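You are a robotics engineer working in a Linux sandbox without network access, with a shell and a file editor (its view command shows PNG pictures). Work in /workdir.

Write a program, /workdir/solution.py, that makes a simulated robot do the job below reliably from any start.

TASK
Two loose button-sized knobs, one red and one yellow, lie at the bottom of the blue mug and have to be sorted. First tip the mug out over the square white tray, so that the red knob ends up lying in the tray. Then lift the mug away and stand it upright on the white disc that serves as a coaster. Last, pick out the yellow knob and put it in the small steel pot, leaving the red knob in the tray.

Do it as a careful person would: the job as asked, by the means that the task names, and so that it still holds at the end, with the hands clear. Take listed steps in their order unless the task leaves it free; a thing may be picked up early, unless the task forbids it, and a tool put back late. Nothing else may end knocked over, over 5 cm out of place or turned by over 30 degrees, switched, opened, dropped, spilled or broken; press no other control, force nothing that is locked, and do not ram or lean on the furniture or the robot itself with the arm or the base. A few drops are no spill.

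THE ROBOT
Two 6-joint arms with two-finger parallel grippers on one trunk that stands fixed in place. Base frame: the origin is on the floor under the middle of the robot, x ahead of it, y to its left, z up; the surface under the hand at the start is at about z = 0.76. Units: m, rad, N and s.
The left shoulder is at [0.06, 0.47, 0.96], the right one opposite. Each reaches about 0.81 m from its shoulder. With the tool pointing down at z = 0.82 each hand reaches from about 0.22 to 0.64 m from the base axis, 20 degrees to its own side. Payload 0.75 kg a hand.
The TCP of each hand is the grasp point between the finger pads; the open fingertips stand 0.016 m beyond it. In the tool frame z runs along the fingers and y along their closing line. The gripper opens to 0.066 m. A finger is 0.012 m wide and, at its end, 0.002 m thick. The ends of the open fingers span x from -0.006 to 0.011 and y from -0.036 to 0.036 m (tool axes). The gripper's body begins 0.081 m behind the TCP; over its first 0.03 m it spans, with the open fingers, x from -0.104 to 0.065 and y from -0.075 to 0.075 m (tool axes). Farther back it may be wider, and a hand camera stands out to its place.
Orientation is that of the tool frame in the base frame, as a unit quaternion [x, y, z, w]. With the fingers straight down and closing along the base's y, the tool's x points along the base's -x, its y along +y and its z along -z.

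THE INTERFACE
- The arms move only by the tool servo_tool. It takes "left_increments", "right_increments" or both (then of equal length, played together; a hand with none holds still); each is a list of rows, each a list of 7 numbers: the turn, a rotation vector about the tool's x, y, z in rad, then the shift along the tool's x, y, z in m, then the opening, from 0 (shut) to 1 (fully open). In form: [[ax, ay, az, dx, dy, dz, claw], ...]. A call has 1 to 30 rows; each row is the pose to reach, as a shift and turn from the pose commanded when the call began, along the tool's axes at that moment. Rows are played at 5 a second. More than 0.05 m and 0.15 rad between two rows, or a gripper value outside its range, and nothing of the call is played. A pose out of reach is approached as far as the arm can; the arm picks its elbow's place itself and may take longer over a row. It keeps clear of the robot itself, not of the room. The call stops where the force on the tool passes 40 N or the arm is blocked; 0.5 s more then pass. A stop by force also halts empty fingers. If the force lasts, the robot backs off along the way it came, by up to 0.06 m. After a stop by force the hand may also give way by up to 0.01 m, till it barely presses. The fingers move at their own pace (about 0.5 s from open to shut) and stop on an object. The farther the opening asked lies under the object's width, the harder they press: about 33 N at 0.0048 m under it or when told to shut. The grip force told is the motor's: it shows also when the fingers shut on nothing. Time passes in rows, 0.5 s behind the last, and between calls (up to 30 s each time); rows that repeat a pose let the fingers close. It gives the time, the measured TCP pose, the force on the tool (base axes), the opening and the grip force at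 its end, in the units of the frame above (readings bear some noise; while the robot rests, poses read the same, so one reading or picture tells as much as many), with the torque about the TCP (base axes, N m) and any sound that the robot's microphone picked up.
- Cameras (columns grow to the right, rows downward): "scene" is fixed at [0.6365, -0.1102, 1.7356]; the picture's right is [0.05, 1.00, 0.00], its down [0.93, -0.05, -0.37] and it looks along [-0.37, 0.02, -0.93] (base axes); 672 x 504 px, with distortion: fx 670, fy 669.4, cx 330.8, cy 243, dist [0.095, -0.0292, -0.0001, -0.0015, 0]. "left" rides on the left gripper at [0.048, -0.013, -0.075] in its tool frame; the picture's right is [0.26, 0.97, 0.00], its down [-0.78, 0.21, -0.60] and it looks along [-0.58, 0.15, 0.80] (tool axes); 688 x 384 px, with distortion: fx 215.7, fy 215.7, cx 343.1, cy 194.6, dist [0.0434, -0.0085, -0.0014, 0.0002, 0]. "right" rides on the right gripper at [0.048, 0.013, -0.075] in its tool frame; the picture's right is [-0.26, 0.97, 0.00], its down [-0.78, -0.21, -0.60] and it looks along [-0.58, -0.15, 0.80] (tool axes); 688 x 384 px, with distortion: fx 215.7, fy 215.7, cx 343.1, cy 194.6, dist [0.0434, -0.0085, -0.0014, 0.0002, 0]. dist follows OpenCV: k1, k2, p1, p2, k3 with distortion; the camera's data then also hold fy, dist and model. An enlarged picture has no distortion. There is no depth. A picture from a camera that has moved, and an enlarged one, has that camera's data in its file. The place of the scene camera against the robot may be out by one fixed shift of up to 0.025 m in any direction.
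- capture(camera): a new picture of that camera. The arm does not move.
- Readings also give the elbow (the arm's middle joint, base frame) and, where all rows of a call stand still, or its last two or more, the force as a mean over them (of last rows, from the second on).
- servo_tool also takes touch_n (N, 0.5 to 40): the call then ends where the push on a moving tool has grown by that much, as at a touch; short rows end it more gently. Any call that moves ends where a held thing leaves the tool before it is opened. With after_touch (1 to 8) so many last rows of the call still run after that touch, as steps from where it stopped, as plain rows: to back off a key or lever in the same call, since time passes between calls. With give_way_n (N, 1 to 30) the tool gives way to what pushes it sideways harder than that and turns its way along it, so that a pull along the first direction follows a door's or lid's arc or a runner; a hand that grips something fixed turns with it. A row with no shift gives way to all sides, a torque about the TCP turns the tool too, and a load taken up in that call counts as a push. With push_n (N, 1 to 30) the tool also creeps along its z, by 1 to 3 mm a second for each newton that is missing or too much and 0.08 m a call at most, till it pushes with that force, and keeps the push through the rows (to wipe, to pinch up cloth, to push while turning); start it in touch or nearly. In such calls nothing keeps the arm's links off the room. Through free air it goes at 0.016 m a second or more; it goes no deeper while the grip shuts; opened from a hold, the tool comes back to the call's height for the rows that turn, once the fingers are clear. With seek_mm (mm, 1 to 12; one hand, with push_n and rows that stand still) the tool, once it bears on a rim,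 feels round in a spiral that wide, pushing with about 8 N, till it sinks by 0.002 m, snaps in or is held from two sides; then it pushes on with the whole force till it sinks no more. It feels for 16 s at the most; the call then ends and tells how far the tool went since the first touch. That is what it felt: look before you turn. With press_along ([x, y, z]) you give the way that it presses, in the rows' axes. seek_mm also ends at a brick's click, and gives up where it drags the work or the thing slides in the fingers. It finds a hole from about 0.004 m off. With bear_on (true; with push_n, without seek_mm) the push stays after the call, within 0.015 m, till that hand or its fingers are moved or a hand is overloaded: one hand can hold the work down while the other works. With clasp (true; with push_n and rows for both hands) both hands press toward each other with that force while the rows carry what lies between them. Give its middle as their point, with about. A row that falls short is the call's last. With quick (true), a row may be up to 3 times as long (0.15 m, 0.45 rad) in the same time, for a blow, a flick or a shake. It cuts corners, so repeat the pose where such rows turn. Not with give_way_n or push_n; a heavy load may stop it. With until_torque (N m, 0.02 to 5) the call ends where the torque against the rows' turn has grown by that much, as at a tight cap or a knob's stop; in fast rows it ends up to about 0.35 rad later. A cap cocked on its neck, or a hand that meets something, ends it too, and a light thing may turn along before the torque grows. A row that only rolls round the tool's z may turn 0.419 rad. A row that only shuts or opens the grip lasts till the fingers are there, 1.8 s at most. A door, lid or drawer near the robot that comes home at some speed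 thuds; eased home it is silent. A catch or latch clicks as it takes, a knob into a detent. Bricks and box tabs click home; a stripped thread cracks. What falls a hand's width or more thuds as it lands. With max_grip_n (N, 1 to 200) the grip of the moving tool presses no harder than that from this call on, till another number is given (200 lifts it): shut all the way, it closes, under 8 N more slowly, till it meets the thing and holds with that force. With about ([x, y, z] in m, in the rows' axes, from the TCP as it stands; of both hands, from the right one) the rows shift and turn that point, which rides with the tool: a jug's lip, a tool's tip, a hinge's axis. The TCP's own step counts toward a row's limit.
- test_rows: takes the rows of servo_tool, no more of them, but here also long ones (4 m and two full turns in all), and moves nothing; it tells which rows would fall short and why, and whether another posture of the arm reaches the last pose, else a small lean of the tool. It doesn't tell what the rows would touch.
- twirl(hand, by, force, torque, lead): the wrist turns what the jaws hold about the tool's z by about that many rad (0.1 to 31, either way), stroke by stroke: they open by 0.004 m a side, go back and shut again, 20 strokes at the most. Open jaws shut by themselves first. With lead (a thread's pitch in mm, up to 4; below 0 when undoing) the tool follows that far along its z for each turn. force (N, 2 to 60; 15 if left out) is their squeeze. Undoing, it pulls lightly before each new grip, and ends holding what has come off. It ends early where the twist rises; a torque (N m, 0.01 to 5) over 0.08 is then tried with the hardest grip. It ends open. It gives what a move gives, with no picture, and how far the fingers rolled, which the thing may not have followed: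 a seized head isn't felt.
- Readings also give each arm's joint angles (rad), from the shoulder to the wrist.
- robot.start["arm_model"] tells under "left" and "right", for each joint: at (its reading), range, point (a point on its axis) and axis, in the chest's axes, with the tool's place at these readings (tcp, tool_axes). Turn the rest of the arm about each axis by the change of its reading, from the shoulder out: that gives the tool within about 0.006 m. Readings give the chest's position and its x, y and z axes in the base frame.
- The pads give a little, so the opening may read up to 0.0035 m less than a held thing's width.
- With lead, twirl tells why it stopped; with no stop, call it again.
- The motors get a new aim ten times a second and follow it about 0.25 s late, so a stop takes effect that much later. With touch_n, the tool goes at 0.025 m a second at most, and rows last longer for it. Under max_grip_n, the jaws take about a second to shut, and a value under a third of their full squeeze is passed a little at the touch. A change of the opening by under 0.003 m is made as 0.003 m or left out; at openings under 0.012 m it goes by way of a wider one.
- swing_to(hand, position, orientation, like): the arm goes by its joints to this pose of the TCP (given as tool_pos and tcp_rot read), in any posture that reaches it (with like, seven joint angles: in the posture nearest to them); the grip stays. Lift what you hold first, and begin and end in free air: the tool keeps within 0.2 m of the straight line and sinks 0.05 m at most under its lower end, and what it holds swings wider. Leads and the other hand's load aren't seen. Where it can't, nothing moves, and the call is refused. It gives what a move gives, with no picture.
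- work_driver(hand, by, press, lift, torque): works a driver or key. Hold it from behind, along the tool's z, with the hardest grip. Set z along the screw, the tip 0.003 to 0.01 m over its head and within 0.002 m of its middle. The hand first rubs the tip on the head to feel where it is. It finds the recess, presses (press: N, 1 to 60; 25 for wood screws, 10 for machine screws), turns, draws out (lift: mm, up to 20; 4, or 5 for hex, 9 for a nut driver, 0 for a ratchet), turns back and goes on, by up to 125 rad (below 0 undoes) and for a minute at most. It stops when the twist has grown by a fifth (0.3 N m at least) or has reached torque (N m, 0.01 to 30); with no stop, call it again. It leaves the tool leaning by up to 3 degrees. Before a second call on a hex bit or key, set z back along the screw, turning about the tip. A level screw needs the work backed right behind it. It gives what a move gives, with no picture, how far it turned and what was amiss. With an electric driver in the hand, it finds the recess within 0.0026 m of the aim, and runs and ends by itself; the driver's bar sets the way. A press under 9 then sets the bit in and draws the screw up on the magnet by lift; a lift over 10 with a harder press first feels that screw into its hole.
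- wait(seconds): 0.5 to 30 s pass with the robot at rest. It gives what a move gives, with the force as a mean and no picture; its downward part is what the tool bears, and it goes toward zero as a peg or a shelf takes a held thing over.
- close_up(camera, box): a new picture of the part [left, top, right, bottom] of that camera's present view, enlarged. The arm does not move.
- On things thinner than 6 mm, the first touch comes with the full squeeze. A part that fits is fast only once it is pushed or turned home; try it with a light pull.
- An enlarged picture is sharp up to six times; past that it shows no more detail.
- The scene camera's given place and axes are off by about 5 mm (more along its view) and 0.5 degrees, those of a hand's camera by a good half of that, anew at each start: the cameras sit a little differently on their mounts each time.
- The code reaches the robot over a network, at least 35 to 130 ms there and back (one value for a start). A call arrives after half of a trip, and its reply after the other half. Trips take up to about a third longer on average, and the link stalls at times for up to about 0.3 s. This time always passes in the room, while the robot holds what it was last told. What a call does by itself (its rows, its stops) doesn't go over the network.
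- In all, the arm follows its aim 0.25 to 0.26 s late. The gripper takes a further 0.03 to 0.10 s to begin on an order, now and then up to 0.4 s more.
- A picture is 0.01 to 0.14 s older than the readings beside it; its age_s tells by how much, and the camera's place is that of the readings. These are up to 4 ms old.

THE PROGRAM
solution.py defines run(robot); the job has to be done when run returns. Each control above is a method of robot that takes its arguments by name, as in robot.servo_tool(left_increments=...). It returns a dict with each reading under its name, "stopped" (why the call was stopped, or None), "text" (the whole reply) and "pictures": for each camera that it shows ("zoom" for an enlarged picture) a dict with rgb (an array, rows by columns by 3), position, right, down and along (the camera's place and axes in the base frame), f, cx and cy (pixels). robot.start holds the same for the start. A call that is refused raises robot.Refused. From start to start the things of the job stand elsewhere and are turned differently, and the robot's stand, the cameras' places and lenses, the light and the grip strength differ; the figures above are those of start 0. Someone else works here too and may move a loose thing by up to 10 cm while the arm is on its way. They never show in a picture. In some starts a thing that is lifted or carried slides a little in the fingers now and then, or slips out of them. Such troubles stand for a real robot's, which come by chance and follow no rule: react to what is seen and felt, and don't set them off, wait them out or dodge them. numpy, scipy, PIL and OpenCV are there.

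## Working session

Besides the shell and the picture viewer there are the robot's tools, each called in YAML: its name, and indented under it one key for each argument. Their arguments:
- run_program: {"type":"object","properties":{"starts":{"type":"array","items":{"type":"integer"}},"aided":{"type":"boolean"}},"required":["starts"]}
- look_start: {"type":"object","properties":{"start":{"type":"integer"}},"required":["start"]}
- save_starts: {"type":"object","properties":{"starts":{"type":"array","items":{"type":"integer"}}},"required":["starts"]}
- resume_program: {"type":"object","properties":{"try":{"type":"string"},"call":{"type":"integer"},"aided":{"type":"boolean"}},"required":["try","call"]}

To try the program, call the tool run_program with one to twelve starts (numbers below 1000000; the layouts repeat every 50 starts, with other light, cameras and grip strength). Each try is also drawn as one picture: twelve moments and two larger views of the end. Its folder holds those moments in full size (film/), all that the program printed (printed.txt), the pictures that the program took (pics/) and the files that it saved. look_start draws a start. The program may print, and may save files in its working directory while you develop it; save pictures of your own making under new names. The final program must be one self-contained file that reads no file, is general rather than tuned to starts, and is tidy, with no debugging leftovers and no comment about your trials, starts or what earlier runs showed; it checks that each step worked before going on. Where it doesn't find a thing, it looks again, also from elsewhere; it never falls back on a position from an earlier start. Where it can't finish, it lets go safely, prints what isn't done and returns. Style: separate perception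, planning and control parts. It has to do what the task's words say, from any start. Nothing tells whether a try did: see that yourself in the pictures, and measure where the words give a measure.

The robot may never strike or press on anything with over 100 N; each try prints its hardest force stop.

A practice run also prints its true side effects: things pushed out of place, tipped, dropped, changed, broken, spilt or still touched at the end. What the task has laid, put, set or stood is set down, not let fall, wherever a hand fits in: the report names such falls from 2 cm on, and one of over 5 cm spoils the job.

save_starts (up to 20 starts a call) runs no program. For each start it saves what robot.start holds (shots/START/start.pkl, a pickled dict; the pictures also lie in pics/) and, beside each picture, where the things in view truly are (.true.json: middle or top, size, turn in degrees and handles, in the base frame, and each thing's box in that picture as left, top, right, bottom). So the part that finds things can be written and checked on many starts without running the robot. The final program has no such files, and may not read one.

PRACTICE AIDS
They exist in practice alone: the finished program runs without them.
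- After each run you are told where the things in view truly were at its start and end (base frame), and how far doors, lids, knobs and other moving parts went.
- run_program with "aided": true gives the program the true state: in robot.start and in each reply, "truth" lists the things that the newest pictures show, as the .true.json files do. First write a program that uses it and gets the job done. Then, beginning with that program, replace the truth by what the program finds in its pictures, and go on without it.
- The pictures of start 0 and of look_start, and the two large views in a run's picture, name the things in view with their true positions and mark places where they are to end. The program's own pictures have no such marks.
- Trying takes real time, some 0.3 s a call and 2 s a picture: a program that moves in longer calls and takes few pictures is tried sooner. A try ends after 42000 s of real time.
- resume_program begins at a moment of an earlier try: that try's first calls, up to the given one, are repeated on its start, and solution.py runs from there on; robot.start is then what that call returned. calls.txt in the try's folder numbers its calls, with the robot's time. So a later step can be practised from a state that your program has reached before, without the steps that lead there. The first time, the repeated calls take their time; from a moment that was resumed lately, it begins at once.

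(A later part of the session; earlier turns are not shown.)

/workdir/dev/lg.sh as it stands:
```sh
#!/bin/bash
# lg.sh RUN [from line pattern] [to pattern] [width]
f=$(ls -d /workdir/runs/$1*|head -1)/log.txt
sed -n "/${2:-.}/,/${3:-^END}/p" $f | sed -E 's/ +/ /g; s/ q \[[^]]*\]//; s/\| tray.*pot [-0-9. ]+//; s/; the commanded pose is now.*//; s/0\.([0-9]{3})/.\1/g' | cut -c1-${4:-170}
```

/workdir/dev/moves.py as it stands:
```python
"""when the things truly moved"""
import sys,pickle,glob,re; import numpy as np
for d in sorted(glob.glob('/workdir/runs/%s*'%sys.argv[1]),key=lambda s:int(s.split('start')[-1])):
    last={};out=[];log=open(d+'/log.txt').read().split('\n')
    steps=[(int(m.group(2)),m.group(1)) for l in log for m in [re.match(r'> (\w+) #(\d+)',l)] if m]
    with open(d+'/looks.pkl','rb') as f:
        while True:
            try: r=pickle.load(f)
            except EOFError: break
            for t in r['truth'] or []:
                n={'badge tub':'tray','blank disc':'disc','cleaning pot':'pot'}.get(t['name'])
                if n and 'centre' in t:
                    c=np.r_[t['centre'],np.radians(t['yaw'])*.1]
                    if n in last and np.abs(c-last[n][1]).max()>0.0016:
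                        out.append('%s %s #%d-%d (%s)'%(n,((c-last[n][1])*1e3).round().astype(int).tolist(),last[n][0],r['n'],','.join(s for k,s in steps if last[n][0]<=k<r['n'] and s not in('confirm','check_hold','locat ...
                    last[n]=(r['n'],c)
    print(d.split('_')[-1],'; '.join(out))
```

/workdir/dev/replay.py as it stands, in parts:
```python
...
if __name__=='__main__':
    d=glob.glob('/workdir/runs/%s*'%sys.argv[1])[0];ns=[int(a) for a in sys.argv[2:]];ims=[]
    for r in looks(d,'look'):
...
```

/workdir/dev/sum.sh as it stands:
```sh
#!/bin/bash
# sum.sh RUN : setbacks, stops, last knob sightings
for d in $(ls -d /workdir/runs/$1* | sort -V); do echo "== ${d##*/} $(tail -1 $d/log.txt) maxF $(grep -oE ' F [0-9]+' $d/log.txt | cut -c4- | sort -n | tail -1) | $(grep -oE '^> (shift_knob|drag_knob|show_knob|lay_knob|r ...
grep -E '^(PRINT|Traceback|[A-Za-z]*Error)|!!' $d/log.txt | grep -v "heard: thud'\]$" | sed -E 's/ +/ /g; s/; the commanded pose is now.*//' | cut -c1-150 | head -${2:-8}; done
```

run_program:
  starts: [10,11,12,13,14,15,16,17,18,19,54,1]
  aided: true

```text
start 10: the program ran to its end; ended at 301 s after 202 calls; force stops 0; side effects: none; picture: runs/021_start10/film.png
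truly, at the start (base frame, m): mug middle [0.382, -0.313, 0.807], turned 87.0 degrees; badge tub middle [0.356, -0.048, 0.775], turned 83.0 degrees; spare knob middle [0.38, -0.342, 0.775], turned 87.0 degrees; badge tub top [0.356, -0.048, 0.763], turned 83.0 degrees; blank disc middle [0.419, 0.176, 0.761], turned 177.0 degrees; spare knob middle [0.381, -0.32, 0.775], turned 87.0 degrees; cleaning pot middle [0.289, 0.312, 0.803], turned 72.0 degrees; cassette recorder stop key middle [0.53, 0.093, 0.819], slid to -0.0 (shut 0.0, open 0.003); mixer sixth channel fader middle [0.554, -0.285, 0.829], slid to 0.0 (shut 0.0, open 0.066); cassette recorder forward key middle [0.53, 0.124, 0.819], slid to -0.0 (shut 0.0, open 0.003); mixer fifth channel fader middle [0.554, -0.231, 0.829], slid to 0.0 (shut 0.0, open 0.066); cassette recorder rewind key middle [0.53, 0.155, 0.819], slid to -0.0 (shut 0.0, open 0.003); mixer second channel fader middle [0.554, -0.069, 0.829], slid to 0.0 (shut 0.0, open 0.066); cassette recorder play key middle [0.53, 0.186, 0.819], slid to -0.0 (shut 0.0, open 0.003); cassette recorder level knob middle [0.583, 0.099, 0.825], turned to 135.0 degrees (shut 0.0, open 270.0); mixer first channel fader middle [0.587, -0.015, 0.829], slid to 0.033 (shut 0.0, open 0.066)
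truly, at the end (base frame, m): mug middle [0.419, 0.185, 0.809], turned 99.0 degrees; badge tub middle [0.358, -0.03, 0.775], turned 87.0 degrees; spare knob middle [0.332, -0.135, 0.773], turned 58.0 degrees; badge tub top [0.358, -0.03, 0.763], turned 87.0 degrees; blank disc middle [0.419, 0.176, 0.761], turned 177.0 degrees; spare knob middle [0.285, 0.307, 0.772], turned -175.0 degrees; cleaning pot middle [0.289, 0.312, 0.803], turned 72.0 degrees
truly, parts that move: cassette recorder stop key slides from 0 (shut) to 3 (open) mm: -0 at the start, -0 to -0 on the way, -0 at the end; mixer sixth channel fader slides from 0 (shut) to 66 (open) mm: 0 at the start, 0 to 0 on the way, 0 at the end; cassette recorder forward key slides from 0 (shut) to 3 (open) mm: -0 at the start, -0 to -0 on the way, -0 at the end; mixer fifth channel fader slides from 0 (shut) to 66 (open) mm: 0 at the start, 0 to 0 on the way, 0 at the end; cassette recorder rewind key slides from 0 (shut) to 3 (open) mm: -0 at the start, -0 to -0 on the way, -0 at the end; mixer second channel fader slides from 0 (shut) to 66 (open) mm: 0 at the start, 0 to 0 on the way, 0 at the end; cassette recorder play key slides from 0 (shut) to 3 (open) mm: -0 at the start, -0 to -0 on the way, -0 at the end; cassette recorder level knob turns from 0 (shut) to 270 (open) degrees: 135 at the start, 135 to 135 on the way, 135 at the end

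start 11: the program ran to its end; ended at 197 s after 118 calls; force stops 0; side effects: none; picture: runs/021_start11/film.png
truly, at the start (base frame, m): mug middle [0.476, -0.367, 0.807], turned 54.0 degrees; badge tub middle [0.42, -0.04, 0.775], turned -90.0 degrees; spare knob middle [0.46, -0.39, 0.775], turned 54.0 degrees; badge tub top [0.42, -0.04, 0.763], turned -90.0 degrees; blank disc middle [0.48, 0.17, 0.761], turned -90.0 degrees; spare knob middle [0.472, -0.372, 0.775], turned 54.0 degrees; cleaning pot middle [0.366, 0.314, 0.803], turned -156.0 degrees; mixer fifth channel fader middle [0.604, -0.231, 0.829], slid to 0.0 (shut 0.0, open 0.066); mixer fourth channel fader middle [0.604, -0.177, 0.829], slid to 0.0 (shut 0.0, open 0.066); mixer sixth channel fader middle [0.604, -0.285, 0.829], slid to 0.0 (shut 0.0, open 0.066); mixer third channel fader middle [0.604, -0.123, 0.829], slid to 0.0 (shut 0.0, open 0.066); mixer second channel fader middle [0.604, -0.069, 0.829], slid to 0.0 (shut 0.0, open 0.066); cassette recorder stop key middle [0.58, 0.093, 0.819], slid to -0.0 (shut 0.0, open 0.003); cassette recorder forward key middle [0.58, 0.124, 0.819], slid to -0.0 (shut 0.0, open 0.003); cassette recorder rewind key middle [0.58, 0.155, 0.819], slid to -0.0 (shut 0.0, open 0.003); cassette recorder play key middle [0.58, 0.186, 0.819], slid to -0.0 (shut 0.0, open 0.003)
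truly, at the end (base frame, m): mug middle [0.459, 0.17, 0.809], turned 163.0 degrees; badge tub middle [0.42, -0.04, 0.775], turned -90.0 degrees; spare knob middle [0.382, -0.052, 0.773], turned 155.0 degrees; badge tub top [0.42, -0.04, 0.763], turned -90.0 degrees; blank disc middle [0.483, 0.169, 0.761], turned -90.0 degrees; spare knob middle [0.367, 0.314, 0.773], turned 175.0 degrees; cleaning pot middle [0.366, 0.314, 0.803], turned -156.0 degrees
truly, parts that move: mixer fifth channel fader slides from 0 (shut) to 66 (open) mm: 0 at the start, 0 to 0 on the way, 0 at the end; mixer fourth channel fader slides from 0 (shut) to 66 (open) mm: 0 at the start, 0 to 0 on the way, 0 at the end; mixer sixth channel fader slides from 0 (shut) to 66 (open) mm: 0 at the start, 0 to 0 on the way, 0 at the end; mixer third channel fader slides from 0 (shut) to 66 (open) mm: 0 at the start, 0 to 0 on the way, 0 at the end; mixer second channel fader slides from 0 (shut) to 66 (open) mm: 0 at the start, 0 to 0 on the way, 0 at the end; cassette recorder stop key slides from 0 (shut) to 3 (open) mm: -0 at the start, -0 to -0 on the way, -0 at the end; cassette recorder forward key slides from 0 (shut) to 3 (open) mm: -0 at the start, -0 to -0 on the way, -0 at the end; cassette recorder rewind key slides from 0 (shut) to 3 (open) mm: -0 at the start, -0 to -0 on the way, -0 at the end

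start 12: the program ran to its end; ended at 192 s after 125 calls; force stops 0; side effects: none; picture: runs/021_start12/film.png
truly, at the start (base frame, m): mug middle [0.487, -0.237, 0.807], turned -175.0 degrees; badge tub middle [0.39, -0.047, 0.775], turned 174.0 degrees; spare knob middle [0.516, -0.234, 0.775], turned -175.0 degrees; badge tub top [0.39, -0.047, 0.763], turned 174.0 degrees; blank disc middle [0.48, 0.17, 0.761], turned -90.0 degrees; spare knob middle [0.494, -0.236, 0.775], turned -175.0 degrees; cleaning pot middle [0.334, 0.188, 0.803], turned -149.0 degrees; cassette recorder stop key middle [0.58, 0.093, 0.819], slid to -0.0 (shut 0.0, open 0.003); cassette recorder forward key middle [0.58, 0.124, 0.819], slid to -0.0 (shut 0.0, open 0.003); cassette recorder rewind key middle [0.58, 0.155, 0.819], slid to -0.0 (shut 0.0, open 0.003); cassette recorder play key middle [0.58, 0.186, 0.819], slid to -0.0 (shut 0.0, open 0.003); cassette recorder record key middle [0.58, 0.217, 0.819], slid to -0.0 (shut 0.0, open 0.003); cassette recorder level knob middle [0.633, 0.099, 0.825], turned to 135.0 degrees (shut 0.0, open 270.0); mixer fifth channel fader middle [0.604, -0.231, 0.829], slid to 0.0 (shut 0.0, open 0.066); mixer sixth channel fader middle [0.604, -0.285, 0.829], slid to 0.0 (shut 0.0, open 0.066); mixer second channel fader middle [0.604, -0.069, 0.829], slid to 0.0 (shut 0.0, open 0.066)
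truly, at the end (base frame, m): mug middle [0.472, 0.156, 0.809], turned -120.0 degrees; badge tub middle [0.39, -0.047, 0.775], turned 174.0 degrees; spare knob middle [0.437, -0.04, 0.772], turned 51.0 degrees; badge tub top [0.39, -0.047, 0.763], turned 174.0 degrees; blank disc middle [0.48, 0.17, 0.761], turned -90.0 degrees; spare knob middle [0.33, 0.192, 0.773], turned -151.0 degrees; cleaning pot middle [0.334, 0.188, 0.803], turned -149.0 degrees
truly, parts that move: cassette recorder stop key slides from 0 (shut) to 3 (open) mm: -0 at the start, -0 to -0 on the way, -0 at the end; cassette recorder forward key slides from 0 (shut) to 3 (open) mm: -0 at the start, -0 to -0 on the way, -0 at the end; cassette recorder rewind key slides from 0 (shut) to 3 (open) mm: -0 at the start, -0 to -0 on the way, -0 at the end; cassette recorder play key slides from 0 (shut) to 3 (open) mm: -0 at the start, -0 to -0 on the way, -0 at the end; cassette recorder record key slides from 0 (shut) to 3 (open) mm: -0 at the start, -0 to -0 on the way, -0 at the end; cassette recorder level knob turns from 0 (shut) to 270 (open) degrees: 135 at the start, 135 to 135 on the way, 135 at the end; mixer fifth channel fader slides from 0 (shut) to 66 (open) mm: 0 at the start, 0 to 0 on the way, 0 at the end; mixer sixth channel fader slides from 0 (shut) to 66 (open) mm: 0 at the start, 0 to 0 on the way, 0 at the end

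start 13: the program ran to its end; ended at 518 s after 369 calls; force stops 0; side effects: none; picture: runs/021_start13/film.png
truly, at the start (base frame, m): mug middle [0.348, -0.168, 0.807], turned 163.0 degrees; badge tub middle [0.37, 0.06, 0.775], turned -90.0 degrees; spare knob middle [0.376, -0.176, 0.775], turned 163.0 degrees; badge tub top [0.37, 0.06, 0.763], turned -90.0 degrees; blank disc middle [0.43, 0.27, 0.761], turned -90.0 degrees; spare knob middle [0.354, -0.17, 0.775], turned 163.0 degrees; cleaning pot middle [0.279, 0.389, 0.803], turned 132.0 degrees; cassette recorder stop key middle [0.53, 0.193, 0.819], slid to -0.0 (shut 0.0, open 0.003); cassette recorder forward key middle [0.53, 0.224, 0.819], slid to -0.0 (shut 0.0, open 0.003); mixer fourth channel fader middle [0.554, -0.077, 0.829], slid to 0.0 (shut 0.0, open 0.066); mixer third channel fader middle [0.554, -0.023, 0.829], slid to 0.0 (shut 0.0, open 0.066); cassette recorder rewind key middle [0.53, 0.255, 0.819], slid to -0.0 (shut 0.0, open 0.003); mixer fifth channel fader middle [0.554, -0.131, 0.829], slid to 0.0 (shut 0.0, open 0.066); cassette recorder play key middle [0.53, 0.286, 0.819], slid to -0.0 (shut 0.0, open 0.003); mixer second channel fader middle [0.554, 0.031, 0.829], slid to 0.0 (shut 0.0, open 0.066); mixer sixth channel fader middle [0.554, -0.185, 0.829], slid to 0.0 (shut 0.0, open 0.066)
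truly, at the end (base frame, m): mug middle [0.424, 0.277, 0.809], turned 115.0 degrees; badge tub middle [0.371, 0.06, 0.775], turned -90.0 degrees; spare knob middle [0.34, 0.082, 0.772], turned 157.0 degrees; badge tub top [0.371, 0.06, 0.763], turned -90.0 degrees; blank disc middle [0.43, 0.27, 0.761], turned -90.0 degrees; spare knob middle [0.28, 0.388, 0.773], turned 136.0 degrees; cleaning pot middle [0.278, 0.389, 0.803], turned 132.0 degrees
truly, parts that move: cassette recorder stop key slides from 0 (shut) to 3 (open) mm: -0 at the start, -0 to -0 on the way, -0 at the end; cassette recorder forward key slides from 0 (shut) to 3 (open) mm: -0 at the start, -0 to -0 on the way, -0 at the end; mixer fourth channel fader slides from 0 (shut) to 66 (open) mm: 0 at the start, 0 to 0 on the way, 0 at the end; mixer third channel fader slides from 0 (shut) to 66 (open) mm: 0 at the start, 0 to 0 on the way, 0 at the end; cassette recorder rewind key slides from 0 (shut) to 3 (open) mm: -0 at the start, -0 to -0 on the way, -0 at the end; mixer fifth channel fader slides from 0 (shut) to 66 (open) mm: 0 at the start, 0 to 0 on the way, 0 at the end; cassette recorder play key slides from 0 (shut) to 3 (open) mm: -0 at the start, -0 to -0 on the way, -0 at the end; mixer second channel fader slides from 0 (shut) to 66 (open) mm: 0 at the start, 0 to 0 on the way, 0 at the end

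start 14: the program ran to its end; ended at 145 s after 79 calls; force stops 0; side effects: tea mug tipped; picture: runs/021_start14/film.png
truly, at the start (base frame, m): mug middle [0.4, -0.201, 0.807], turned 40.0 degrees; badge tub middle [0.37, 0.01, 0.775], turned -90.0 degrees; spare knob middle [0.378, -0.219, 0.775], turned 40.0 degrees; badge tub top [0.37, 0.01, 0.763], turned -90.0 degrees; blank disc middle [0.43, 0.22, 0.761], turned -90.0 degrees; spare knob middle [0.394, -0.205, 0.775], turned 40.0 degrees; cleaning pot middle [0.31, 0.201, 0.803], turned -98.0 degrees; cassette recorder stop key middle [0.53, 0.143, 0.819], slid to -0.0 (shut 0.0, open 0.003); cassette recorder forward key middle [0.53, 0.174, 0.819], slid to -0.0 (shut 0.0, open 0.003); cassette recorder rewind key middle [0.53, 0.205, 0.819], slid to -0.0 (shut 0.0, open 0.003); cassette recorder play key middle [0.53, 0.236, 0.819], slid to -0.0 (shut 0.0, open 0.003); cassette recorder record key middle [0.53, 0.267, 0.819], slid to -0.0 (shut 0.0, open 0.003); cassette recorder level knob middle [0.583, 0.149, 0.825], turned to 135.0 degrees (shut 0.0, open 270.0); mixer second channel fader middle [0.554, -0.019, 0.829], slid to 0.0 (shut 0.0, open 0.066); mixer first channel fader middle [0.587, 0.035, 0.829], slid to 0.033 (shut 0.0, open 0.066); mixer fifth channel fader middle [0.554, -0.181, 0.829], slid to 0.0 (shut 0.0, open 0.066)
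truly, at the end (base frame, m): mug middle [0.289, -0.034, 0.804], turned 54.0 degrees; badge tub middle [0.368, 0.008, 0.775], turned -90.0 degrees; badge tub top [0.368, 0.008, 0.763], turned -90.0 degrees; blank disc middle [0.43, 0.22, 0.761], turned -90.0 degrees; cleaning pot middle [0.31, 0.201, 0.803], turned -98.0 degrees
truly, parts that move: cassette recorder stop key slides from 0 (shut) to 3 (open) mm: -0 at the start, -0 to -0 on the way, -0 at the end; cassette recorder forward key slides from 0 (shut) to 3 (open) mm: -0 at the start, -0 to -0 on the way, -0 at the end; cassette recorder rewind key slides from 0 (shut) to 3 (open) mm: -0 at the start, -0 to -0 on the way, -0 at the end; cassette recorder play key slides from 0 (shut) to 3 (open) mm: -0 at the start, -0 to -0 on the way, -0 at the end; cassette recorder record key slides from 0 (shut) to 3 (open) mm: -0 at the start, -0 to -0 on the way, -0 at the end; cassette recorder level knob turns from 0 (shut) to 270 (open) degrees: 135 at the start, 135 to 135 on the way, 135 at the end; mixer second channel fader slides from 0 (shut) to 66 (open) mm: 0 at the start, 0 to 0 on the way, 0 at the end; mixer first channel fader slides from 0 (shut) to 66 (open) mm: 33 at the start, 33 to 33 on the way, 33 at the end

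start 15: the program ran to its end; ended at 213 s after 145 calls; force stops 0; side effects: sonic pot was pushed out of place; sonic pot is still touched; picture: runs/021_start15/film.png
truly, at the start (base frame, m): mug middle [0.389, -0.319, 0.807], turned -1.0 degrees; badge tub middle [0.334, -0.1, 0.775], turned 7.0 degrees; spare knob middle [0.36, -0.319, 0.775], turned -1.0 degrees; badge tub top [0.334, -0.1, 0.763], turned 7.0 degrees; blank disc middle [0.43, 0.17, 0.761], turned -90.0 degrees; spare knob middle [0.382, -0.319, 0.775], turned -1.0 degrees; cleaning pot middle [0.306, 0.27, 0.803], turned 106.0 degrees; mixer sixth channel fader middle [0.554, -0.285, 0.829], slid to 0.0 (shut 0.0, open 0.066); drum machine first step key middle [0.529, -0.496, 0.808], slid to -0.0 (shut 0.0, open 0.003); mixer fifth channel fader middle [0.554, -0.231, 0.829], slid to 0.0 (shut 0.0, open 0.066); mixer main fader middle [0.62, -0.368, 0.829], slid to 0.066 (shut 0.0, open 0.066); drum machine second step key middle [0.529, -0.532, 0.808], slid to -0.0 (shut 0.0, open 0.003); mixer fourth channel fader middle [0.554, -0.177, 0.829], slid to 0.0 (shut 0.0, open 0.066); drum machine voice selector middle [0.607, -0.505, 0.814], turned to 0.0 degrees (shut 0.0, open 120.0); cassette recorder stop key middle [0.53, 0.093, 0.819], slid to -0.0 (shut 0.0, open 0.003); mixer sixth channel mute switch middle [0.657, -0.285, 0.827], turned to -7.0 degrees (shut -7.0, open 7.0)
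truly, at the end (base frame, m): mug middle [0.432, 0.183, 0.809], turned 76.0 degrees; badge tub middle [0.333, -0.104, 0.775], turned 8.0 degrees; spare knob middle [0.408, 0.005, 0.773], turned -34.0 degrees; badge tub top [0.333, -0.104, 0.763], turned 8.0 degrees; blank disc middle [0.431, 0.169, 0.761], turned -90.0 degrees; spare knob middle [0.234, 0.318, 1.139], turned -6.0 degrees; cleaning pot middle [0.229, 0.318, 1.169], turned 134.0 degrees
truly, parts that move: mixer sixth channel fader slides from 0 (shut) to 66 (open) mm: 0 at the start, 0 to 0 on the way, 0 at the end; drum machine first step key slides from 0 (shut) to 3 (open) mm: -0 at the start, -0 to -0 on the way, -0 at the end; mixer fifth channel fader slides from 0 (shut) to 66 (open) mm: 0 at the start, 0 to 0 on the way, 0 at the end; mixer main fader slides from 0 (shut) to 66 (open) mm: 66 at the start, 66 to 66 on the way, 66 at the end; drum machine second step key slides from 0 (shut) to 3 (open) mm: -0 at the start, -0 to -0 on the way, -0 at the end; mixer fourth channel fader slides from 0 (shut) to 66 (open) mm: 0 at the start, 0 to 0 on the way, 0 at the end; drum machine voice selector turns from 0 (shut) to 120 (open) degrees: 0 at the start, 0 to 0 on the way, 0 at the end; cassette recorder stop key slides from 0 (shut) to 3 (open) mm: -0 at the start, -0 to -0 on the way, -0 at the end

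start 16: the program ran to its end; ended at 204 s after 145 calls; force stops 0; side effects: none; picture: runs/021_start16/film.png
truly, at the start (base frame, m): mug middle [0.464, -0.349, 0.807], turned -61.0 degrees; badge tub middle [0.372, -0.13, 0.775], turned -7.0 degrees; spare knob middle [0.45, -0.323, 0.775], turned -61.0 degrees; badge tub top [0.372, -0.13, 0.763], turned -7.0 degrees; blank disc middle [0.43, 0.12, 0.761], turned -90.0 degrees; spare knob middle [0.46, -0.343, 0.775], turned -61.0 degrees; cleaning pot middle [0.265, 0.217, 0.803], turned 1.0 degrees; mixer sixth channel fader middle [0.554, -0.335, 0.829], slid to 0.0 (shut 0.0, open 0.066); mixer fifth channel fader middle [0.554, -0.281, 0.829], slid to 0.0 (shut 0.0, open 0.066); cassette recorder stop key middle [0.53, 0.043, 0.819], slid to -0.0 (shut 0.0, open 0.003); cassette recorder forward key middle [0.53, 0.074, 0.819], slid to -0.0 (shut 0.0, open 0.003); mixer fourth channel fader middle [0.554, -0.227, 0.829], slid to 0.0 (shut 0.0, open 0.066); cassette recorder rewind key middle [0.53, 0.105, 0.819], slid to -0.0 (shut 0.0, open 0.003); cassette recorder play key middle [0.53, 0.136, 0.819], slid to -0.0 (shut 0.0, open 0.003); cassette recorder record key middle [0.53, 0.167, 0.819], slid to -0.0 (shut 0.0, open 0.003); mixer third channel fader middle [0.554, -0.173, 0.829], slid to 0.0 (shut 0.0, open 0.066)
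truly, at the end (base frame, m): mug middle [0.437, 0.135, 0.809], turned 64.0 degrees; badge tub middle [0.372, -0.13, 0.775], turned -7.0 degrees; spare knob middle [0.34, -0.033, 0.772], turned 178.0 degrees; badge tub top [0.372, -0.13, 0.763], turned -7.0 degrees; blank disc middle [0.434, 0.118, 0.761], turned -90.0 degrees; spare knob middle [0.242, 0.233, 0.772], turned 167.0 degrees; cleaning pot middle [0.265, 0.217, 0.803], turned 1.0 degrees
truly, parts that move: mixer sixth channel fader slides from 0 (shut) to 66 (open) mm: 0 at the start, 0 to 0 on the way, 0 at the end; mixer fifth channel fader slides from 0 (shut) to 66 (open) mm: 0 at the start, 0 to 0 on the way, 0 at the end; cassette recorder stop key slides from 0 (shut) to 3 (open) mm: -0 at the start, -0 to -0 on the way, -0 at the end; cassette recorder forward key slides from 0 (shut) to 3 (open) mm: -0 at the start, -0 to -0 on the way, -0 at the end; mixer fourth channel fader slides from 0 (shut) to 66 (open) mm: 0 at the start, 0 to 0 on the way, 0 at the end; cassette recorder rewind key slides from 0 (shut) to 3 (open) mm: -0 at the start, -0 to -0 on the way, -0 at the end; cassette recorder play key slides from 0 (shut) to 3 (open) mm: -0 at the start, -0 to -0 on the way, -0 at the end; cassette recorder record key slides from 0 (shut) to 3 (open) mm: -0 at the start, -0 to -0 on the way, -0 at the end

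start 17: the program ran to its end; ended at 454 s after 329 calls; force stops 0; side effects: none; picture: runs/021_start17/film.png
truly, at the start (base frame, m): mug middle [0.43, -0.279, 0.807], turned 109.0 degrees; badge tub middle [0.338, -0.046, 0.775], turned -77.0 degrees; spare knob middle [0.44, -0.306, 0.775], turned 109.0 degrees; badge tub top [0.338, -0.046, 0.763], turned -77.0 degrees; blank disc middle [0.43, 0.27, 0.761], turned -90.0 degrees; spare knob middle [0.432, -0.286, 0.775], turned 109.0 degrees; cleaning pot middle [0.309, 0.312, 0.803], turned -164.0 degrees; cassette recorder stop key middle [0.53, 0.193, 0.819], slid to -0.0 (shut 0.0, open 0.003); mixer second channel fader middle [0.554, 0.031, 0.829], slid to 0.0 (shut 0.0, open 0.066); mixer fifth channel fader middle [0.554, -0.131, 0.829], slid to 0.0 (shut 0.0, open 0.066); mixer sixth channel fader middle [0.554, -0.185, 0.829], slid to 0.0 (shut 0.0, open 0.066); cassette recorder forward key middle [0.53, 0.224, 0.819], slid to -0.0 (shut 0.0, open 0.003); mixer fourth channel fader middle [0.554, -0.077, 0.829], slid to 0.0 (shut 0.0, open 0.066); mixer first channel fader middle [0.587, 0.085, 0.829], slid to 0.033 (shut 0.0, open 0.066); cassette recorder rewind key middle [0.53, 0.255, 0.819], slid to -0.0 (shut 0.0, open 0.003); mixer third channel fader middle [0.554, -0.023, 0.829], slid to 0.0 (shut 0.0, open 0.066)
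truly, at the end (base frame, m): mug middle [0.42, 0.256, 0.809], turned -140.0 degrees; badge tub middle [0.338, -0.046, 0.775], turned -77.0 degrees; spare knob middle [0.367, -0.104, 0.772], turned 92.0 degrees; badge tub top [0.338, -0.046, 0.763], turned -77.0 degrees; blank disc middle [0.432, 0.269, 0.761], turned -90.0 degrees; spare knob middle [0.315, -0.101, 0.773], turned 58.0 degrees; cleaning pot middle [0.309, 0.312, 0.803], turned -164.0 degrees
truly, parts that move: cassette recorder stop key slides from 0 (shut) to 3 (open) mm: -0 at the start, -0 to -0 on the way, -0 at the end; mixer second channel fader slides from 0 (shut) to 66 (open) mm: 0 at the start, 0 to 0 on the way, 0 at the end; mixer fifth channel fader slides from 0 (shut) to 66 (open) mm: 0 at the start, 0 to 0 on the way, 0 at the end; mixer sixth channel fader slides from 0 (shut) to 66 (open) mm: 0 at the start, 0 to 0 on the way, 0 at the end; cassette recorder forward key slides from 0 (shut) to 3 (open) mm: -0 at the start, -0 to -0 on the way, -0 at the end; mixer fourth channel fader slides from 0 (shut) to 66 (open) mm: 0 at the start, 0 to 0 on the way, 0 at the end; mixer first channel fader slides from 0 (shut) to 66 (open) mm: 33 at the start, 33 to 33 on the way, 33 at the end; cassette recorder rewind key slides from 0 (shut) to 3 (open) mm: -0 at the start, -0 to -0 on the way, -0 at the end

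start 18: the program ran to its end; ended at 192 s after 121 calls; force stops 0; side effects: none; picture: runs/021_start18/film.png
truly, at the start (base frame, m): mug middle [0.39, -0.281, 0.807], turned 37.0 degrees; badge tub middle [0.37, -0.04, 0.775], turned -90.0 degrees; spare knob middle [0.367, -0.299, 0.775], turned 37.0 degrees; badge tub top [0.37, -0.04, 0.763], turned -90.0 degrees; blank disc middle [0.43, 0.17, 0.761], turned -90.0 degrees; spare knob middle [0.385, -0.286, 0.775], turned 37.0 degrees; cleaning pot middle [0.302, 0.155, 0.803], turned 72.0 degrees; mixer sixth channel fader middle [0.554, -0.285, 0.829], slid to 0.0 (shut 0.0, open 0.066); mixer fifth channel fader middle [0.554, -0.231, 0.829], slid to 0.0 (shut 0.0, open 0.066); mixer fourth channel fader middle [0.554, -0.177, 0.829], slid to 0.0 (shut 0.0, open 0.066); mixer main fader middle [0.62, -0.368, 0.829], slid to 0.066 (shut 0.0, open 0.066); mixer third channel fader middle [0.554, -0.123, 0.829], slid to 0.0 (shut 0.0, open 0.066); drum machine first step key middle [0.529, -0.496, 0.808], slid to -0.0 (shut 0.0, open 0.003); mixer sixth channel mute switch middle [0.657, -0.285, 0.827], turned to -7.0 degrees (shut -7.0, open 7.0); mixer fifth channel mute switch middle [0.657, -0.231, 0.827], turned to -7.0 degrees (shut -7.0, open 7.0); mixer second channel fader middle [0.554, -0.069, 0.829], slid to 0.0 (shut 0.0, open 0.066)
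truly, at the end (base frame, m): mug middle [0.427, 0.189, 0.809], turned 99.0 degrees; badge tub middle [0.37, -0.039, 0.775], turned -90.0 degrees; spare knob middle [0.338, 0.042, 0.772], turned -12.0 degrees; badge tub top [0.37, -0.039, 0.763], turned -90.0 degrees; blank disc middle [0.43, 0.17, 0.761], turned -90.0 degrees; spare knob middle [0.271, 0.156, 0.773], turned -88.0 degrees; cleaning pot middle [0.302, 0.155, 0.803], turned 71.0 degrees
truly, parts that move: mixer sixth channel fader slides from 0 (shut) to 66 (open) mm: 0 at the start, 0 to 0 on the way, 0 at the end; mixer fifth channel fader slides from 0 (shut) to 66 (open) mm: 0 at the start, 0 to 0 on the way, 0 at the end; mixer fourth channel fader slides from 0 (shut) to 66 (open) mm: 0 at the start, 0 to 0 on the way, 0 at the end; mixer main fader slides from 0 (shut) to 66 (open) mm: 66 at the start, 66 to 66 on the way, 66 at the end; mixer third channel fader slides from 0 (shut) to 66 (open) mm: 0 at the start, 0 to 0 on the way, 0 at the end; drum machine first step key slides from 0 (shut) to 3 (open) mm: -0 at the start, -0 to -0 on the way, -0 at the end; mixer sixth channel mute switch turns from -7 (shut) to 7 (open) degrees: -7 at the start, -7 to -7 on the way, -7 at the end; mixer fifth channel mute switch turns from -7 (shut) to 7 (open) degrees: -7 at the start, -7 to -7 on the way, -7 at the end

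start 19: the program ran to its end; ended at 191 s after 130 calls; force stops 0; side effects: none; picture: runs/021_start19/film.png
truly, at the start (base frame, m): mug middle [0.467, -0.365, 0.807], turned -90.0 degrees; badge tub middle [0.37, -0.04, 0.775], turned -90.0 degrees; badge tub top [0.37, -0.04, 0.763], turned -90.0 degrees; blank disc middle [0.423, 0.221, 0.761], turned 87.0 degrees; cleaning pot middle [0.293, 0.214, 0.803], turned 172.0 degrees; cassette recorder stop key middle [0.53, 0.093, 0.819], slid to -0.0 (shut 0.0, open 0.003); cassette recorder forward key middle [0.53, 0.124, 0.819], slid to -0.0 (shut 0.0, open 0.003); cassette recorder rewind key middle [0.53, 0.155, 0.819], slid to -0.0 (shut 0.0, open 0.003); cassette recorder play key middle [0.53, 0.186, 0.819], slid to -0.0 (shut 0.0, open 0.003); cassette recorder level knob middle [0.583, 0.099, 0.825], turned to 135.0 degrees (shut 0.0, open 270.0); cassette recorder record key middle [0.53, 0.217, 0.819], slid to -0.0 (shut 0.0, open 0.003); mixer second channel fader middle [0.554, -0.069, 0.829], slid to 0.0 (shut 0.0, open 0.066); mixer first channel fader middle [0.587, -0.015, 0.829], slid to 0.033 (shut 0.0, open 0.066); mixer third channel fader middle [0.554, -0.123, 0.829], slid to 0.0 (shut 0.0, open 0.066); cell tester test key middle [0.532, 0.292, 0.799], slid to -0.0 (shut 0.0, open 0.003); cassette recorder lid middle [0.654, 0.155, 0.828], turned to -0.0 degrees (shut 0.0, open 100.0)
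truly, at the end (base frame, m): 
truly, parts that move: cassette recorder stop key slides from 0 (shut) to 3 (open) mm: -0 at the start, -0 to -0 on the way, -0 at the end; cassette recorder forward key slides from 0 (shut) to 3 (open) mm: -0 at the start, -0 to -0 on the way, -0 at the end; cassette recorder rewind key slides from 0 (shut) to 3 (open) mm: -0 at the start, -0 to -0 on the way, -0 at the end; cassette recorder play key slides from 0 (shut) to 3 (open) mm: -0 at the start, -0 to -0 on the way, -0 at the end; cassette recorder level knob turns from 0 (shut) to 270 (open) degrees: 135 at the start, 135 to 135 on the way, 135 at the end; cassette recorder record key slides from 0 (shut) to 3 (open) mm: -0 at the start, -0 to -0 on the way, -0 at the end; mixer second channel fader slides from 0 (shut) to 66 (open) mm: 0 at the start, 0 to 0 on the way, 0 at the end; mixer first channel fader slides from 0 (shut) to 66 (open) mm: 33 at the start, 33 to 33 on the way, 33 at the end

start 54: the program ran to its end; ended at 1066 s after 735 calls; force stops 4, the hardest at 40 N; side effects: badge tub was pushed out of place; picture: runs/021_start54/film.png
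truly, at the start (base frame, m): mug middle [0.367, -0.353, 0.807], turned -4.0 degrees; badge tub middle [0.351, -0.062, 0.775], turned -7.0 degrees; spare knob middle [0.338, -0.351, 0.775], turned -4.0 degrees; badge tub top [0.351, -0.062, 0.763], turned -7.0 degrees; blank disc middle [0.427, 0.21, 0.761], turned -90.0 degrees; spare knob middle [0.36, -0.353, 0.775], turned -4.0 degrees; cleaning pot middle [0.301, 0.151, 0.803], turned 86.0 degrees; cassette recorder stop key middle [0.53, 0.093, 0.819], slid to -0.0 (shut 0.0, open 0.003); cassette recorder forward key middle [0.53, 0.124, 0.819], slid to -0.0 (shut 0.0, open 0.003); cassette recorder rewind key middle [0.53, 0.155, 0.819], slid to -0.0 (shut 0.0, open 0.003); mixer second channel fader middle [0.554, -0.069, 0.829], slid to 0.0 (shut 0.0, open 0.066); cassette recorder play key middle [0.53, 0.186, 0.819], slid to -0.0 (shut 0.0, open 0.003); cassette recorder level knob middle [0.583, 0.099, 0.825], turned to 135.0 degrees (shut 0.0, open 270.0); mixer first channel fader middle [0.587, -0.015, 0.829], slid to 0.033 (shut 0.0, open 0.066); cassette recorder record key middle [0.53, 0.217, 0.819], slid to -0.0 (shut 0.0, open 0.003); mixer third channel fader middle [0.554, -0.123, 0.829], slid to 0.0 (shut 0.0, open 0.066)
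truly, at the end (base frame, m): mug middle [0.43, 0.224, 0.809], turned 75.0 degrees; badge tub middle [0.35, -0.131, 0.775], turned -4.0 degrees; spare knob middle [0.321, -0.023, 0.772], turned -114.0 degrees; badge tub top [0.35, -0.131, 0.763], turned -4.0 degrees; blank disc middle [0.429, 0.209, 0.761], turned -90.0 degrees; spare knob middle [0.293, 0.151, 0.772], turned 151.0 degrees; cleaning pot middle [0.299, 0.148, 0.803], turned 86.0 degrees
truly, parts that move: cassette recorder stop key slides from 0 (shut) to 3 (open) mm: -0 at the start, -0 to -0 on the way, -0 at the end; cassette recorder forward key slides from 0 (shut) to 3 (open) mm: -0 at the start, -0 to -0 on the way, -0 at the end; cassette recorder rewind key slides from 0 (shut) to 3 (open) mm: -0 at the start, -0 to -0 on the way, -0 at the end; mixer second channel fader slides from 0 (shut) to 66 (open) mm: 0 at the start, 0 to 0 on the way, 0 at the end; cassette recorder play key slides from 0 (shut) to 3 (open) mm: -0 at the start, -0 to -0 on the way, -0 at the end; cassette recorder level knob turns from 0 (shut) to 270 (open) degrees: 135 at the start, 135 to 135 on the way, 135 at the end; mixer first channel fader slides from 0 (shut) to 66 (open) mm: 33 at the start, 33 to 33 on the way, 33 at the end; cassette recorder record key slides from 0 (shut) to 3 (open) mm: -0 at the start, -0 to -0 on the way, -0 at the end

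start 1: the program ran to its end; ended at 152 s after 89 calls; force stops 0; side effects: none; picture: runs/021_start1/film.png
truly, at the start (base frame, m): mug middle [0.402, -0.286, 0.807], turned 97.0 degrees; badge tub middle [0.37, -0.04, 0.775], turned -90.0 degrees; spare knob middle [0.405, -0.315, 0.775], turned 97.0 degrees; badge tub top [0.37, -0.04, 0.763], turned -90.0 degrees; blank disc middle [0.43, 0.17, 0.761], turned -90.0 degrees; spare knob middle [0.403, -0.293, 0.775], turned 97.0 degrees; cleaning pot middle [0.303, 0.218, 0.803], turned 17.0 degrees; cassette recorder stop key middle [0.53, 0.093, 0.819], slid to -0.0 (shut 0.0, open 0.003); cassette recorder forward key middle [0.53, 0.124, 0.819], slid to -0.0 (shut 0.0, open 0.003); mixer second channel fader middle [0.554, -0.069, 0.829], slid to 0.0 (shut 0.0, open 0.066); cassette recorder rewind key middle [0.53, 0.155, 0.819], slid to -0.0 (shut 0.0, open 0.003); mixer first channel fader middle [0.587, -0.015, 0.829], slid to 0.033 (shut 0.0, open 0.066); cassette recorder level knob middle [0.583, 0.099, 0.825], turned to 135.0 degrees (shut 0.0, open 270.0); cassette recorder play key middle [0.53, 0.186, 0.819], slid to -0.0 (shut 0.0, open 0.003); mixer third channel fader middle [0.554, -0.123, 0.829], slid to 0.0 (shut 0.0, open 0.066); mixer fifth channel fader middle [0.554, -0.231, 0.829], slid to 0.0 (shut 0.0, open 0.066)
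truly, at the end (base frame, m): mug middle [0.328, 0.008, 0.811], turned 129.0 degrees; badge tub middle [0.37, -0.04, 0.775], turned -90.0 degrees; spare knob middle [0.346, -0.014, 0.779], turned 129.0 degrees; badge tub top [0.37, -0.04, 0.763], turned -90.0 degrees; blank disc middle [0.43, 0.17, 0.761], turned -90.0 degrees; spare knob middle [0.332, 0.003, 0.779], turned 128.0 degrees; cleaning pot middle [0.303, 0.218, 0.803], turned 17.0 degrees
truly, parts that move: cassette recorder stop key slides from 0 (shut) to 3 (open) mm: -0 at the start, -0 to -0 on the way, -0 at the end; cassette recorder forward key slides from 0 (shut) to 3 (open) mm: -0 at the start, -0 to -0 on the way, -0 at the end; mixer second channel fader slides from 0 (shut) to 66 (open) mm: 0 at the start, 0 to 0 on the way, 0 at the end; cassette recorder rewind key slides from 0 (shut) to 3 (open) mm: -0 at the start, -0 to -0 on the way, -0 at the end; mixer first channel fader slides from 0 (shut) to 66 (open) mm: 33 at the start, 33 to 33 on the way, 33 at the end; cassette recorder level knob turns from 0 (shut) to 270 (open) degrees: 135 at the start, 135 to 135 on the way, 135 at the end; cassette recorder play key slides from 0 (shut) to 3 (open) mm: -0 at the start, -0 to -0 on the way, -0 at the end; mixer third channel fader slides from 0 (shut) to 66 (open) mm: 0 at the start, 0 to 0 on the way, 0 at the end
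```

```bash
cd /workdir && dev/sum.sh 021 10; python dev/moves.py 021 | cut -c1-600
```

```text
== 021_start1 END #89 t=152 maxF 31 | 
PRINT #46 t=70 Trying again: the mug is not where it was.
PRINT #54 t=88 Trying again: the mug is not where it was.
PRINT #62 t=106 Trying again: the mug is not where it was.
PRINT #88 t=146 Stopping: the mug can't be found. Not done: tip the mug out over the tray; stand the mug on the disc; put the yellow knob in the pot.
== 021_start10 END #202 t=301 maxF 29 | lay_knob 
 !! #26 t=37.3 stopped in row 16 (right hand): the held thing left the tool
PRINT #26 t=37 Trying again: the mug slipped from the fingers.
PRINT #78 t=113 Trying again: the mug needs a new grip.
== 021_start11 END #118 t=197 maxF 33 | 
== 021_start12 END #125 t=192 maxF 30 | 
== 021_start13 END #369 t=518 maxF 37 | lay_knob lay_knob lay_knob lay_knob lay_knob 
PRINT #62 t=89 Trying again: the mug needs a new grip.
PRINT #71 t=111 Trying again: the mug is not where it was.
== 021_start14 END #79 t=145 maxF 25 | 
 !! #53 t=83.4 stopped in row 28 (left hand): the held thing left the tool
PRINT #53 t=83 Trying again: the mug slipped from the fingers.
PRINT #78 t=136 Stopping: the mug can't be found. Not done: tip the mug out over the tray; stand the mug on the disc; put the yellow knob in the pot.
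== 021_start15 END #145 t=213 maxF 34 | 
PRINT #144 t=209 Stopping: the pot can't be found. Not done: put the yellow knob in the pot.
== 021_start16 END #145 t=204 maxF 35 | 
== 021_start17 END #329 t=454 maxF 39 | 
PRINT #60 t=82 Trying again: the mug needs a new grip.
PRINT #117 t=185 Trying again: the knob is not where it was.
PRINT #132 t=204 Trying again: the knob is not where it was.
PRINT #148 t=224 Trying again: the knob is not where it was.
PRINT #163 t=243 Trying again: the knob is not where it was.
PRINT #179 t=263 Trying again: the knob is not where it was.
PRINT #195 t=282 Trying again: the knob is not where it was.
PRINT #215 t=306 Trying again: the knob is not where it was.
PRINT #233 t=328 Trying again: the knob is not where it was.
PRINT #251 t=350 Trying again: the knob is not where it was.
== 021_start18 END #121 t=192 maxF 29 | 
== 021_start19 END #130 t=190 maxF 34 | 
== 021_start54 END #735 t=1066 maxF 39 | show_knob lay_knob show_knob lay_knob show_knob lay_knob show_knob lay_knob show_knob lay_knob show_knob lay_knob show_knob lay_knob show_knob lay_knob show_knob lay_knob show_knob lay_knob show_knob lay_knob show_knob lay_knob show_knob 
 !! #453 t=688.1 stopped in row 2 (left hand): the force on the tool passed its limit at 40 N (the readings are from after the stop)
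PRINT #453 t=688 Trying again: the left arm can't get there.
 !! #454 t=689.2 stopped in row 3 (left hand): the force on the tool passed its limit at 40 N (the readings are from after the stop)
 !! #462 t=691.9 stopped in row 4 (left hand): the force on the tool passed its limit at 40 N (the readings are from after the stop)
 !! #590 t=882.7 stopped in row 5 (left hand): the force on the tool passed its limit at 40 N (the readings are from after the stop)
PRINT #590 t=883 Trying again: the left arm can't get there.
PRINT #679 t=997 Trying again: the left arm can't get there.
start1 
start10 tray [2, 18, 0, 7] #25-30 (recover,leave_mug,tip_mug,hold_mug,take_mug)
start11 disc [3, -1, 0, 0] #70-78 (leave_mug)
start12 
start13 
start14 tray [-2, -2, 0, 0] #52-56 (recover,leave_mug,tip_mug,hold_mug,take_mug)
start15 tray [-1, -4, 0, 2] #90-100 (); pot [-77, 49, 366, 49] #106-114 (release_knob,count_knobs); pot [100, -66, -155, -37] #120-122 (holds_knob); pot [4, 14, 20, 59] #124-126 (); pot [-16, -19, 20, -120] #128-130 (); pot [-47, 52, 15, 61] #132-134 (); pot [-15, -29, 19, 59] #136-138 (); pot [38, 59, 19, -119] #140-142 ()
start16 disc [4, -2, 0, 0] #70-78 (leave_mug)
start17 disc [2, -1, 0, 0] #91-100 (leave_mug)
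start18 pot [0, 0, 0, -2] #101-109 (release_knob,count_knobs)
start19 tray [-1, -7, 0, -2] #98-107 ()
start54 disc [2, -1, 0, 0] #67-76 (leave_mug); tray [-2, -1, 0, 0] #106-112 (); tray [-1, 2, 0, 0] #116-124 (lay_knob,release_knob,count_knobs); tray [1, -8, 0, 0] #159-168 (); tray [-2, -6, 0, 2] #207-215 (); tray [-3, -5, 0, 2] #262-272 (); tray [-4, -6, 0, 0] #305-312 (); tray [2, 1, 0, 0] #315-323 (lay_knob,release_knob,count_knobs); tray [-4, -4, 0, 2] #355-365 (); tray [1, 0, 0, -2] #368-377 (lay_knob,release_knob,count_knobs); tray [-4, -5, 0, 2] #400-405 (); tray [2, -1, 0, 0] #408-416 (lay_knob,release_knob,count_knobs); tray [-1, -4, 0, 0] #438-448 (); tray [6, -2, 0, -2] #486-497 ()
```

```bash
cd /workdir; dev/lg.sh 021_start1/ '^> leave_mug' 'PRINT #54' 150; python dev/replay.py 021_start1/ 42 44 46 50
```

```text
sed: can't read /workdir/runs/021_start1/calls.txt/log.txt: Not a directory
Traceback (most recent call last):
  File "/workdir/dev/replay.py", line 20, in <module>
    for r in looks(d,'look'):
             ~~~~~^^^^^^^^^^
  File "/workdir/dev/replay.py", line 6, in looks
    with open(d+'/looks.pkl','rb') as f:
         ~~~~^^^^^^^^^^^^^^^^^^^^^
NotADirectoryError: [Errno 20] Not a directory: '/workdir/runs/021_start1/log.txt/looks.pkl'
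```

```bash
cd /workdir && sed -i 's#f=$(ls -d /workdir/runs/$1\*|head -1)/log.txt#f=/workdir/runs/$1/log.txt; [ -f $f ] || f=$(ls -d /workdir/runs/$1*|head -1)/log.txt#' dev/lg.sh && sed -i "s#d=glob.glob('/workdir/runs/%s\*'%sys.argv\[1\])\[0\]#d=sorted(glob.glob('/workdir/runs/%s*'%sys.argv[1]))[0]#" dev/replay.py && dev/lg.sh 021_start1 '^> leave_mug' 'PRINT #54' 150; grep -o 'look #[0-9]* [a-z]* [^|]*' runs/021_start1/log.txt | tail -22 | tr '\n' ';'
```

```text
> leave_mug #35 t=48.6 right
 grip .034 -> .0338
 r follow #37 at [ 0.37 -.047 .913] err [ 1.3 -0.6 -0.2] 0.8° w 33.8 F 10
> take_mug #37 t=51.9 left
> locate #37 t=51.9 left mug
 r follow #38 at [ 0.23 -0.32 1.17] err [ 3.2 0.5 -2. ] 0.6° w 65.8 F 8
 l follow #39 at [.332 0.01 1.02 ] err [ 0.2 1.8 12. ] 1.7° w 66.0 F 30
 look #40 left ['mug'] -> disc,handle,mug mug 9.8 -13.5 -0.2° | mug .328 .008 .811 t0 y129 | knob .346 -.014 .779 t0 y129 | knob .332 .003 .779 t0 y12
> close_in #40 t=62.0 left
 l follow #41 at [.363 .014 .913] err [-1.3 0.3 14.1] 1.3° w 34.1 F 9
 l settle x2 #43 at [.363 .014 .913] err [ 0.7 -0. 0.8] 0.6° w 34.1 F 5
 look #44 left [] -> disc,tray mug 4.9 -13.4 0.1° | mug .328 .008 .811 t0 y129 | knob .346 -.014 .779 t0 y129 | knob .332 .003 .779 t0 y128
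 l follow #45 at [.358 .014 .888] err [-0. 0.9 -0.4] 0.6° w 34.1 F 29
 look #46 left [] -> disc mug 4.0 -13.2 -0.0° | mug .328 .008 .811 t0 y129 | knob .346 -.014 .779 t0 y129 | knob .332 .003 .779 t0 y128
PRINT #46 t=70 Trying again: the mug is not where it was.
> recover #46 t=69.6
 l follow #47 at [.357 .013 .958] err [ 2.8 -0.3 1.2] 0.6° w 34.1 F 30
 l follow #48 at [0.23 0.32 1.17] err [ 1.5 -0.8 -0.6] 0.4° w 66.0 F 13
> tip_mug #48 t=77.0
> hold_mug #48 t=77.0
> take_mug #48 t=77.0 left
> locate #48 t=77.0 left mug
 l follow #49 at [.328 .008 1.02 ] err [2.8 0.7 0.8] 0.5° w 66.0 F 29
 look #50 left ['mug'] -> disc,handle,mug mug 4.5 -12.1 0.2° | mug .328 .008 .811 t0 y129 | knob .346 -.014 .779 t0 y129 | knob .332 .003 .779 t0 y128
> close_in #50 t=82.6 left
 l follow #51 at [.366 .011 .913] err [ 0.6 1.5 -0. ] 0.4° w 34.1 F 6
 look #52 left [] -> disc,tray mug 5.4 -11.8 0.8° | mug .328 .008 .811 t0 y129 | knob .346 -.014 .779 t0 y129 | knob .332 .003 .779 t0 y128
 l follow #53 at [.366 .011 .888] err [1.8 0.5 2.1] 0.3° w 34.1 F 9
 look #54 left [] -> disc,tray mug 5.4 -11.7 0.8° | mug .328 .008 .811 t0 y129 | knob .346 -.014 .779 t0 y129 | knob .332 .003 .779 t0 y128
PRINT #54 t=88 Trying again: the mug is not where it was.
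look #54 left [] -> disc,tray ;look #58 left ['mug'] -> disc,handle,mug,tray ;look #60 left [] -> disc,tray ;look #62 left [] -> disc,tray ;look #66 left ['mug'] -> disc,tray ;look #67 scene ['mug'] -> disc,pot,tray ;look #68 right ['mug'] -> handle,mug,pot,tray ;look #70 left ['mug'] -> disc,tray ;look #71 scene ['mug'] -> disc,pot,tray ;look #72 right ['mug'] -> handle,mug,pot,tray ;look #74 left ['mug'] -> tray ;look #75 scene ['mug'] -> disc,tray ;look #76 right ['mug'] -> handle,mug,pot,tray ;look #78 left ['mug'] ->  ;look #79 scene ['mug'] -> disc,mug,tray ;look #80 right ['mug'] -> handle,mug,pot,tray ;look #82 left ['mug'] -> disc ;look #83 scene ['mug'] -> disc,pot,tray ;look #84 right ['mug'] -> handle,mug,pot,tray ;look #86 left ['mug'] -> tray ;look #87 scene ['mug'] -> disc,pot,tray ;look #88 right ['mug'] -> handle,mug,pot,tray ;
```

```bash
cd /workdir && python dev/replay.py 021_start1 40 44 46 58 66 67
```

```text
40 left ['disc', 'handle', 'mug']  tray   7.8 -19.5  -0.4° disc   8.9 -19.4 pot   9.4 -18.6 mug   9.8 -13.5  -0.2°
44 left ['disc', 'tray']  tray   5.3 -13.1  -0.1° disc   4.9 -14.2 pot   5.0 -14.4 mug   4.9 -13.4   0.1°
46 left ['disc']  tray   5.1 -12.7  -0.1° disc   4.5 -11.8 pot   4.6 -13.7 mug   4.0 -13.2  -0.0°
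58 left ['disc', 'handle', 'mug', 'tray']  tray  -0.0 -11.0   0.8° disc   5.4 -10.3 pot   2.9 -12.7 mug   5.5 -12.4   0.8°
66 left ['disc', 'tray']  tray  -0.4 -10.5   0.9° disc   6.6  -8.7 pot   2.4 -12.6 mug   5.2 -12.4   0.8°
67 scene ['disc', 'pot', 'tray']  tray   2.2 -12.5   0.4° disc   3.1 -12.2 pot   2.6 -11.8 mug   5.3 -13.6   1.2°
```

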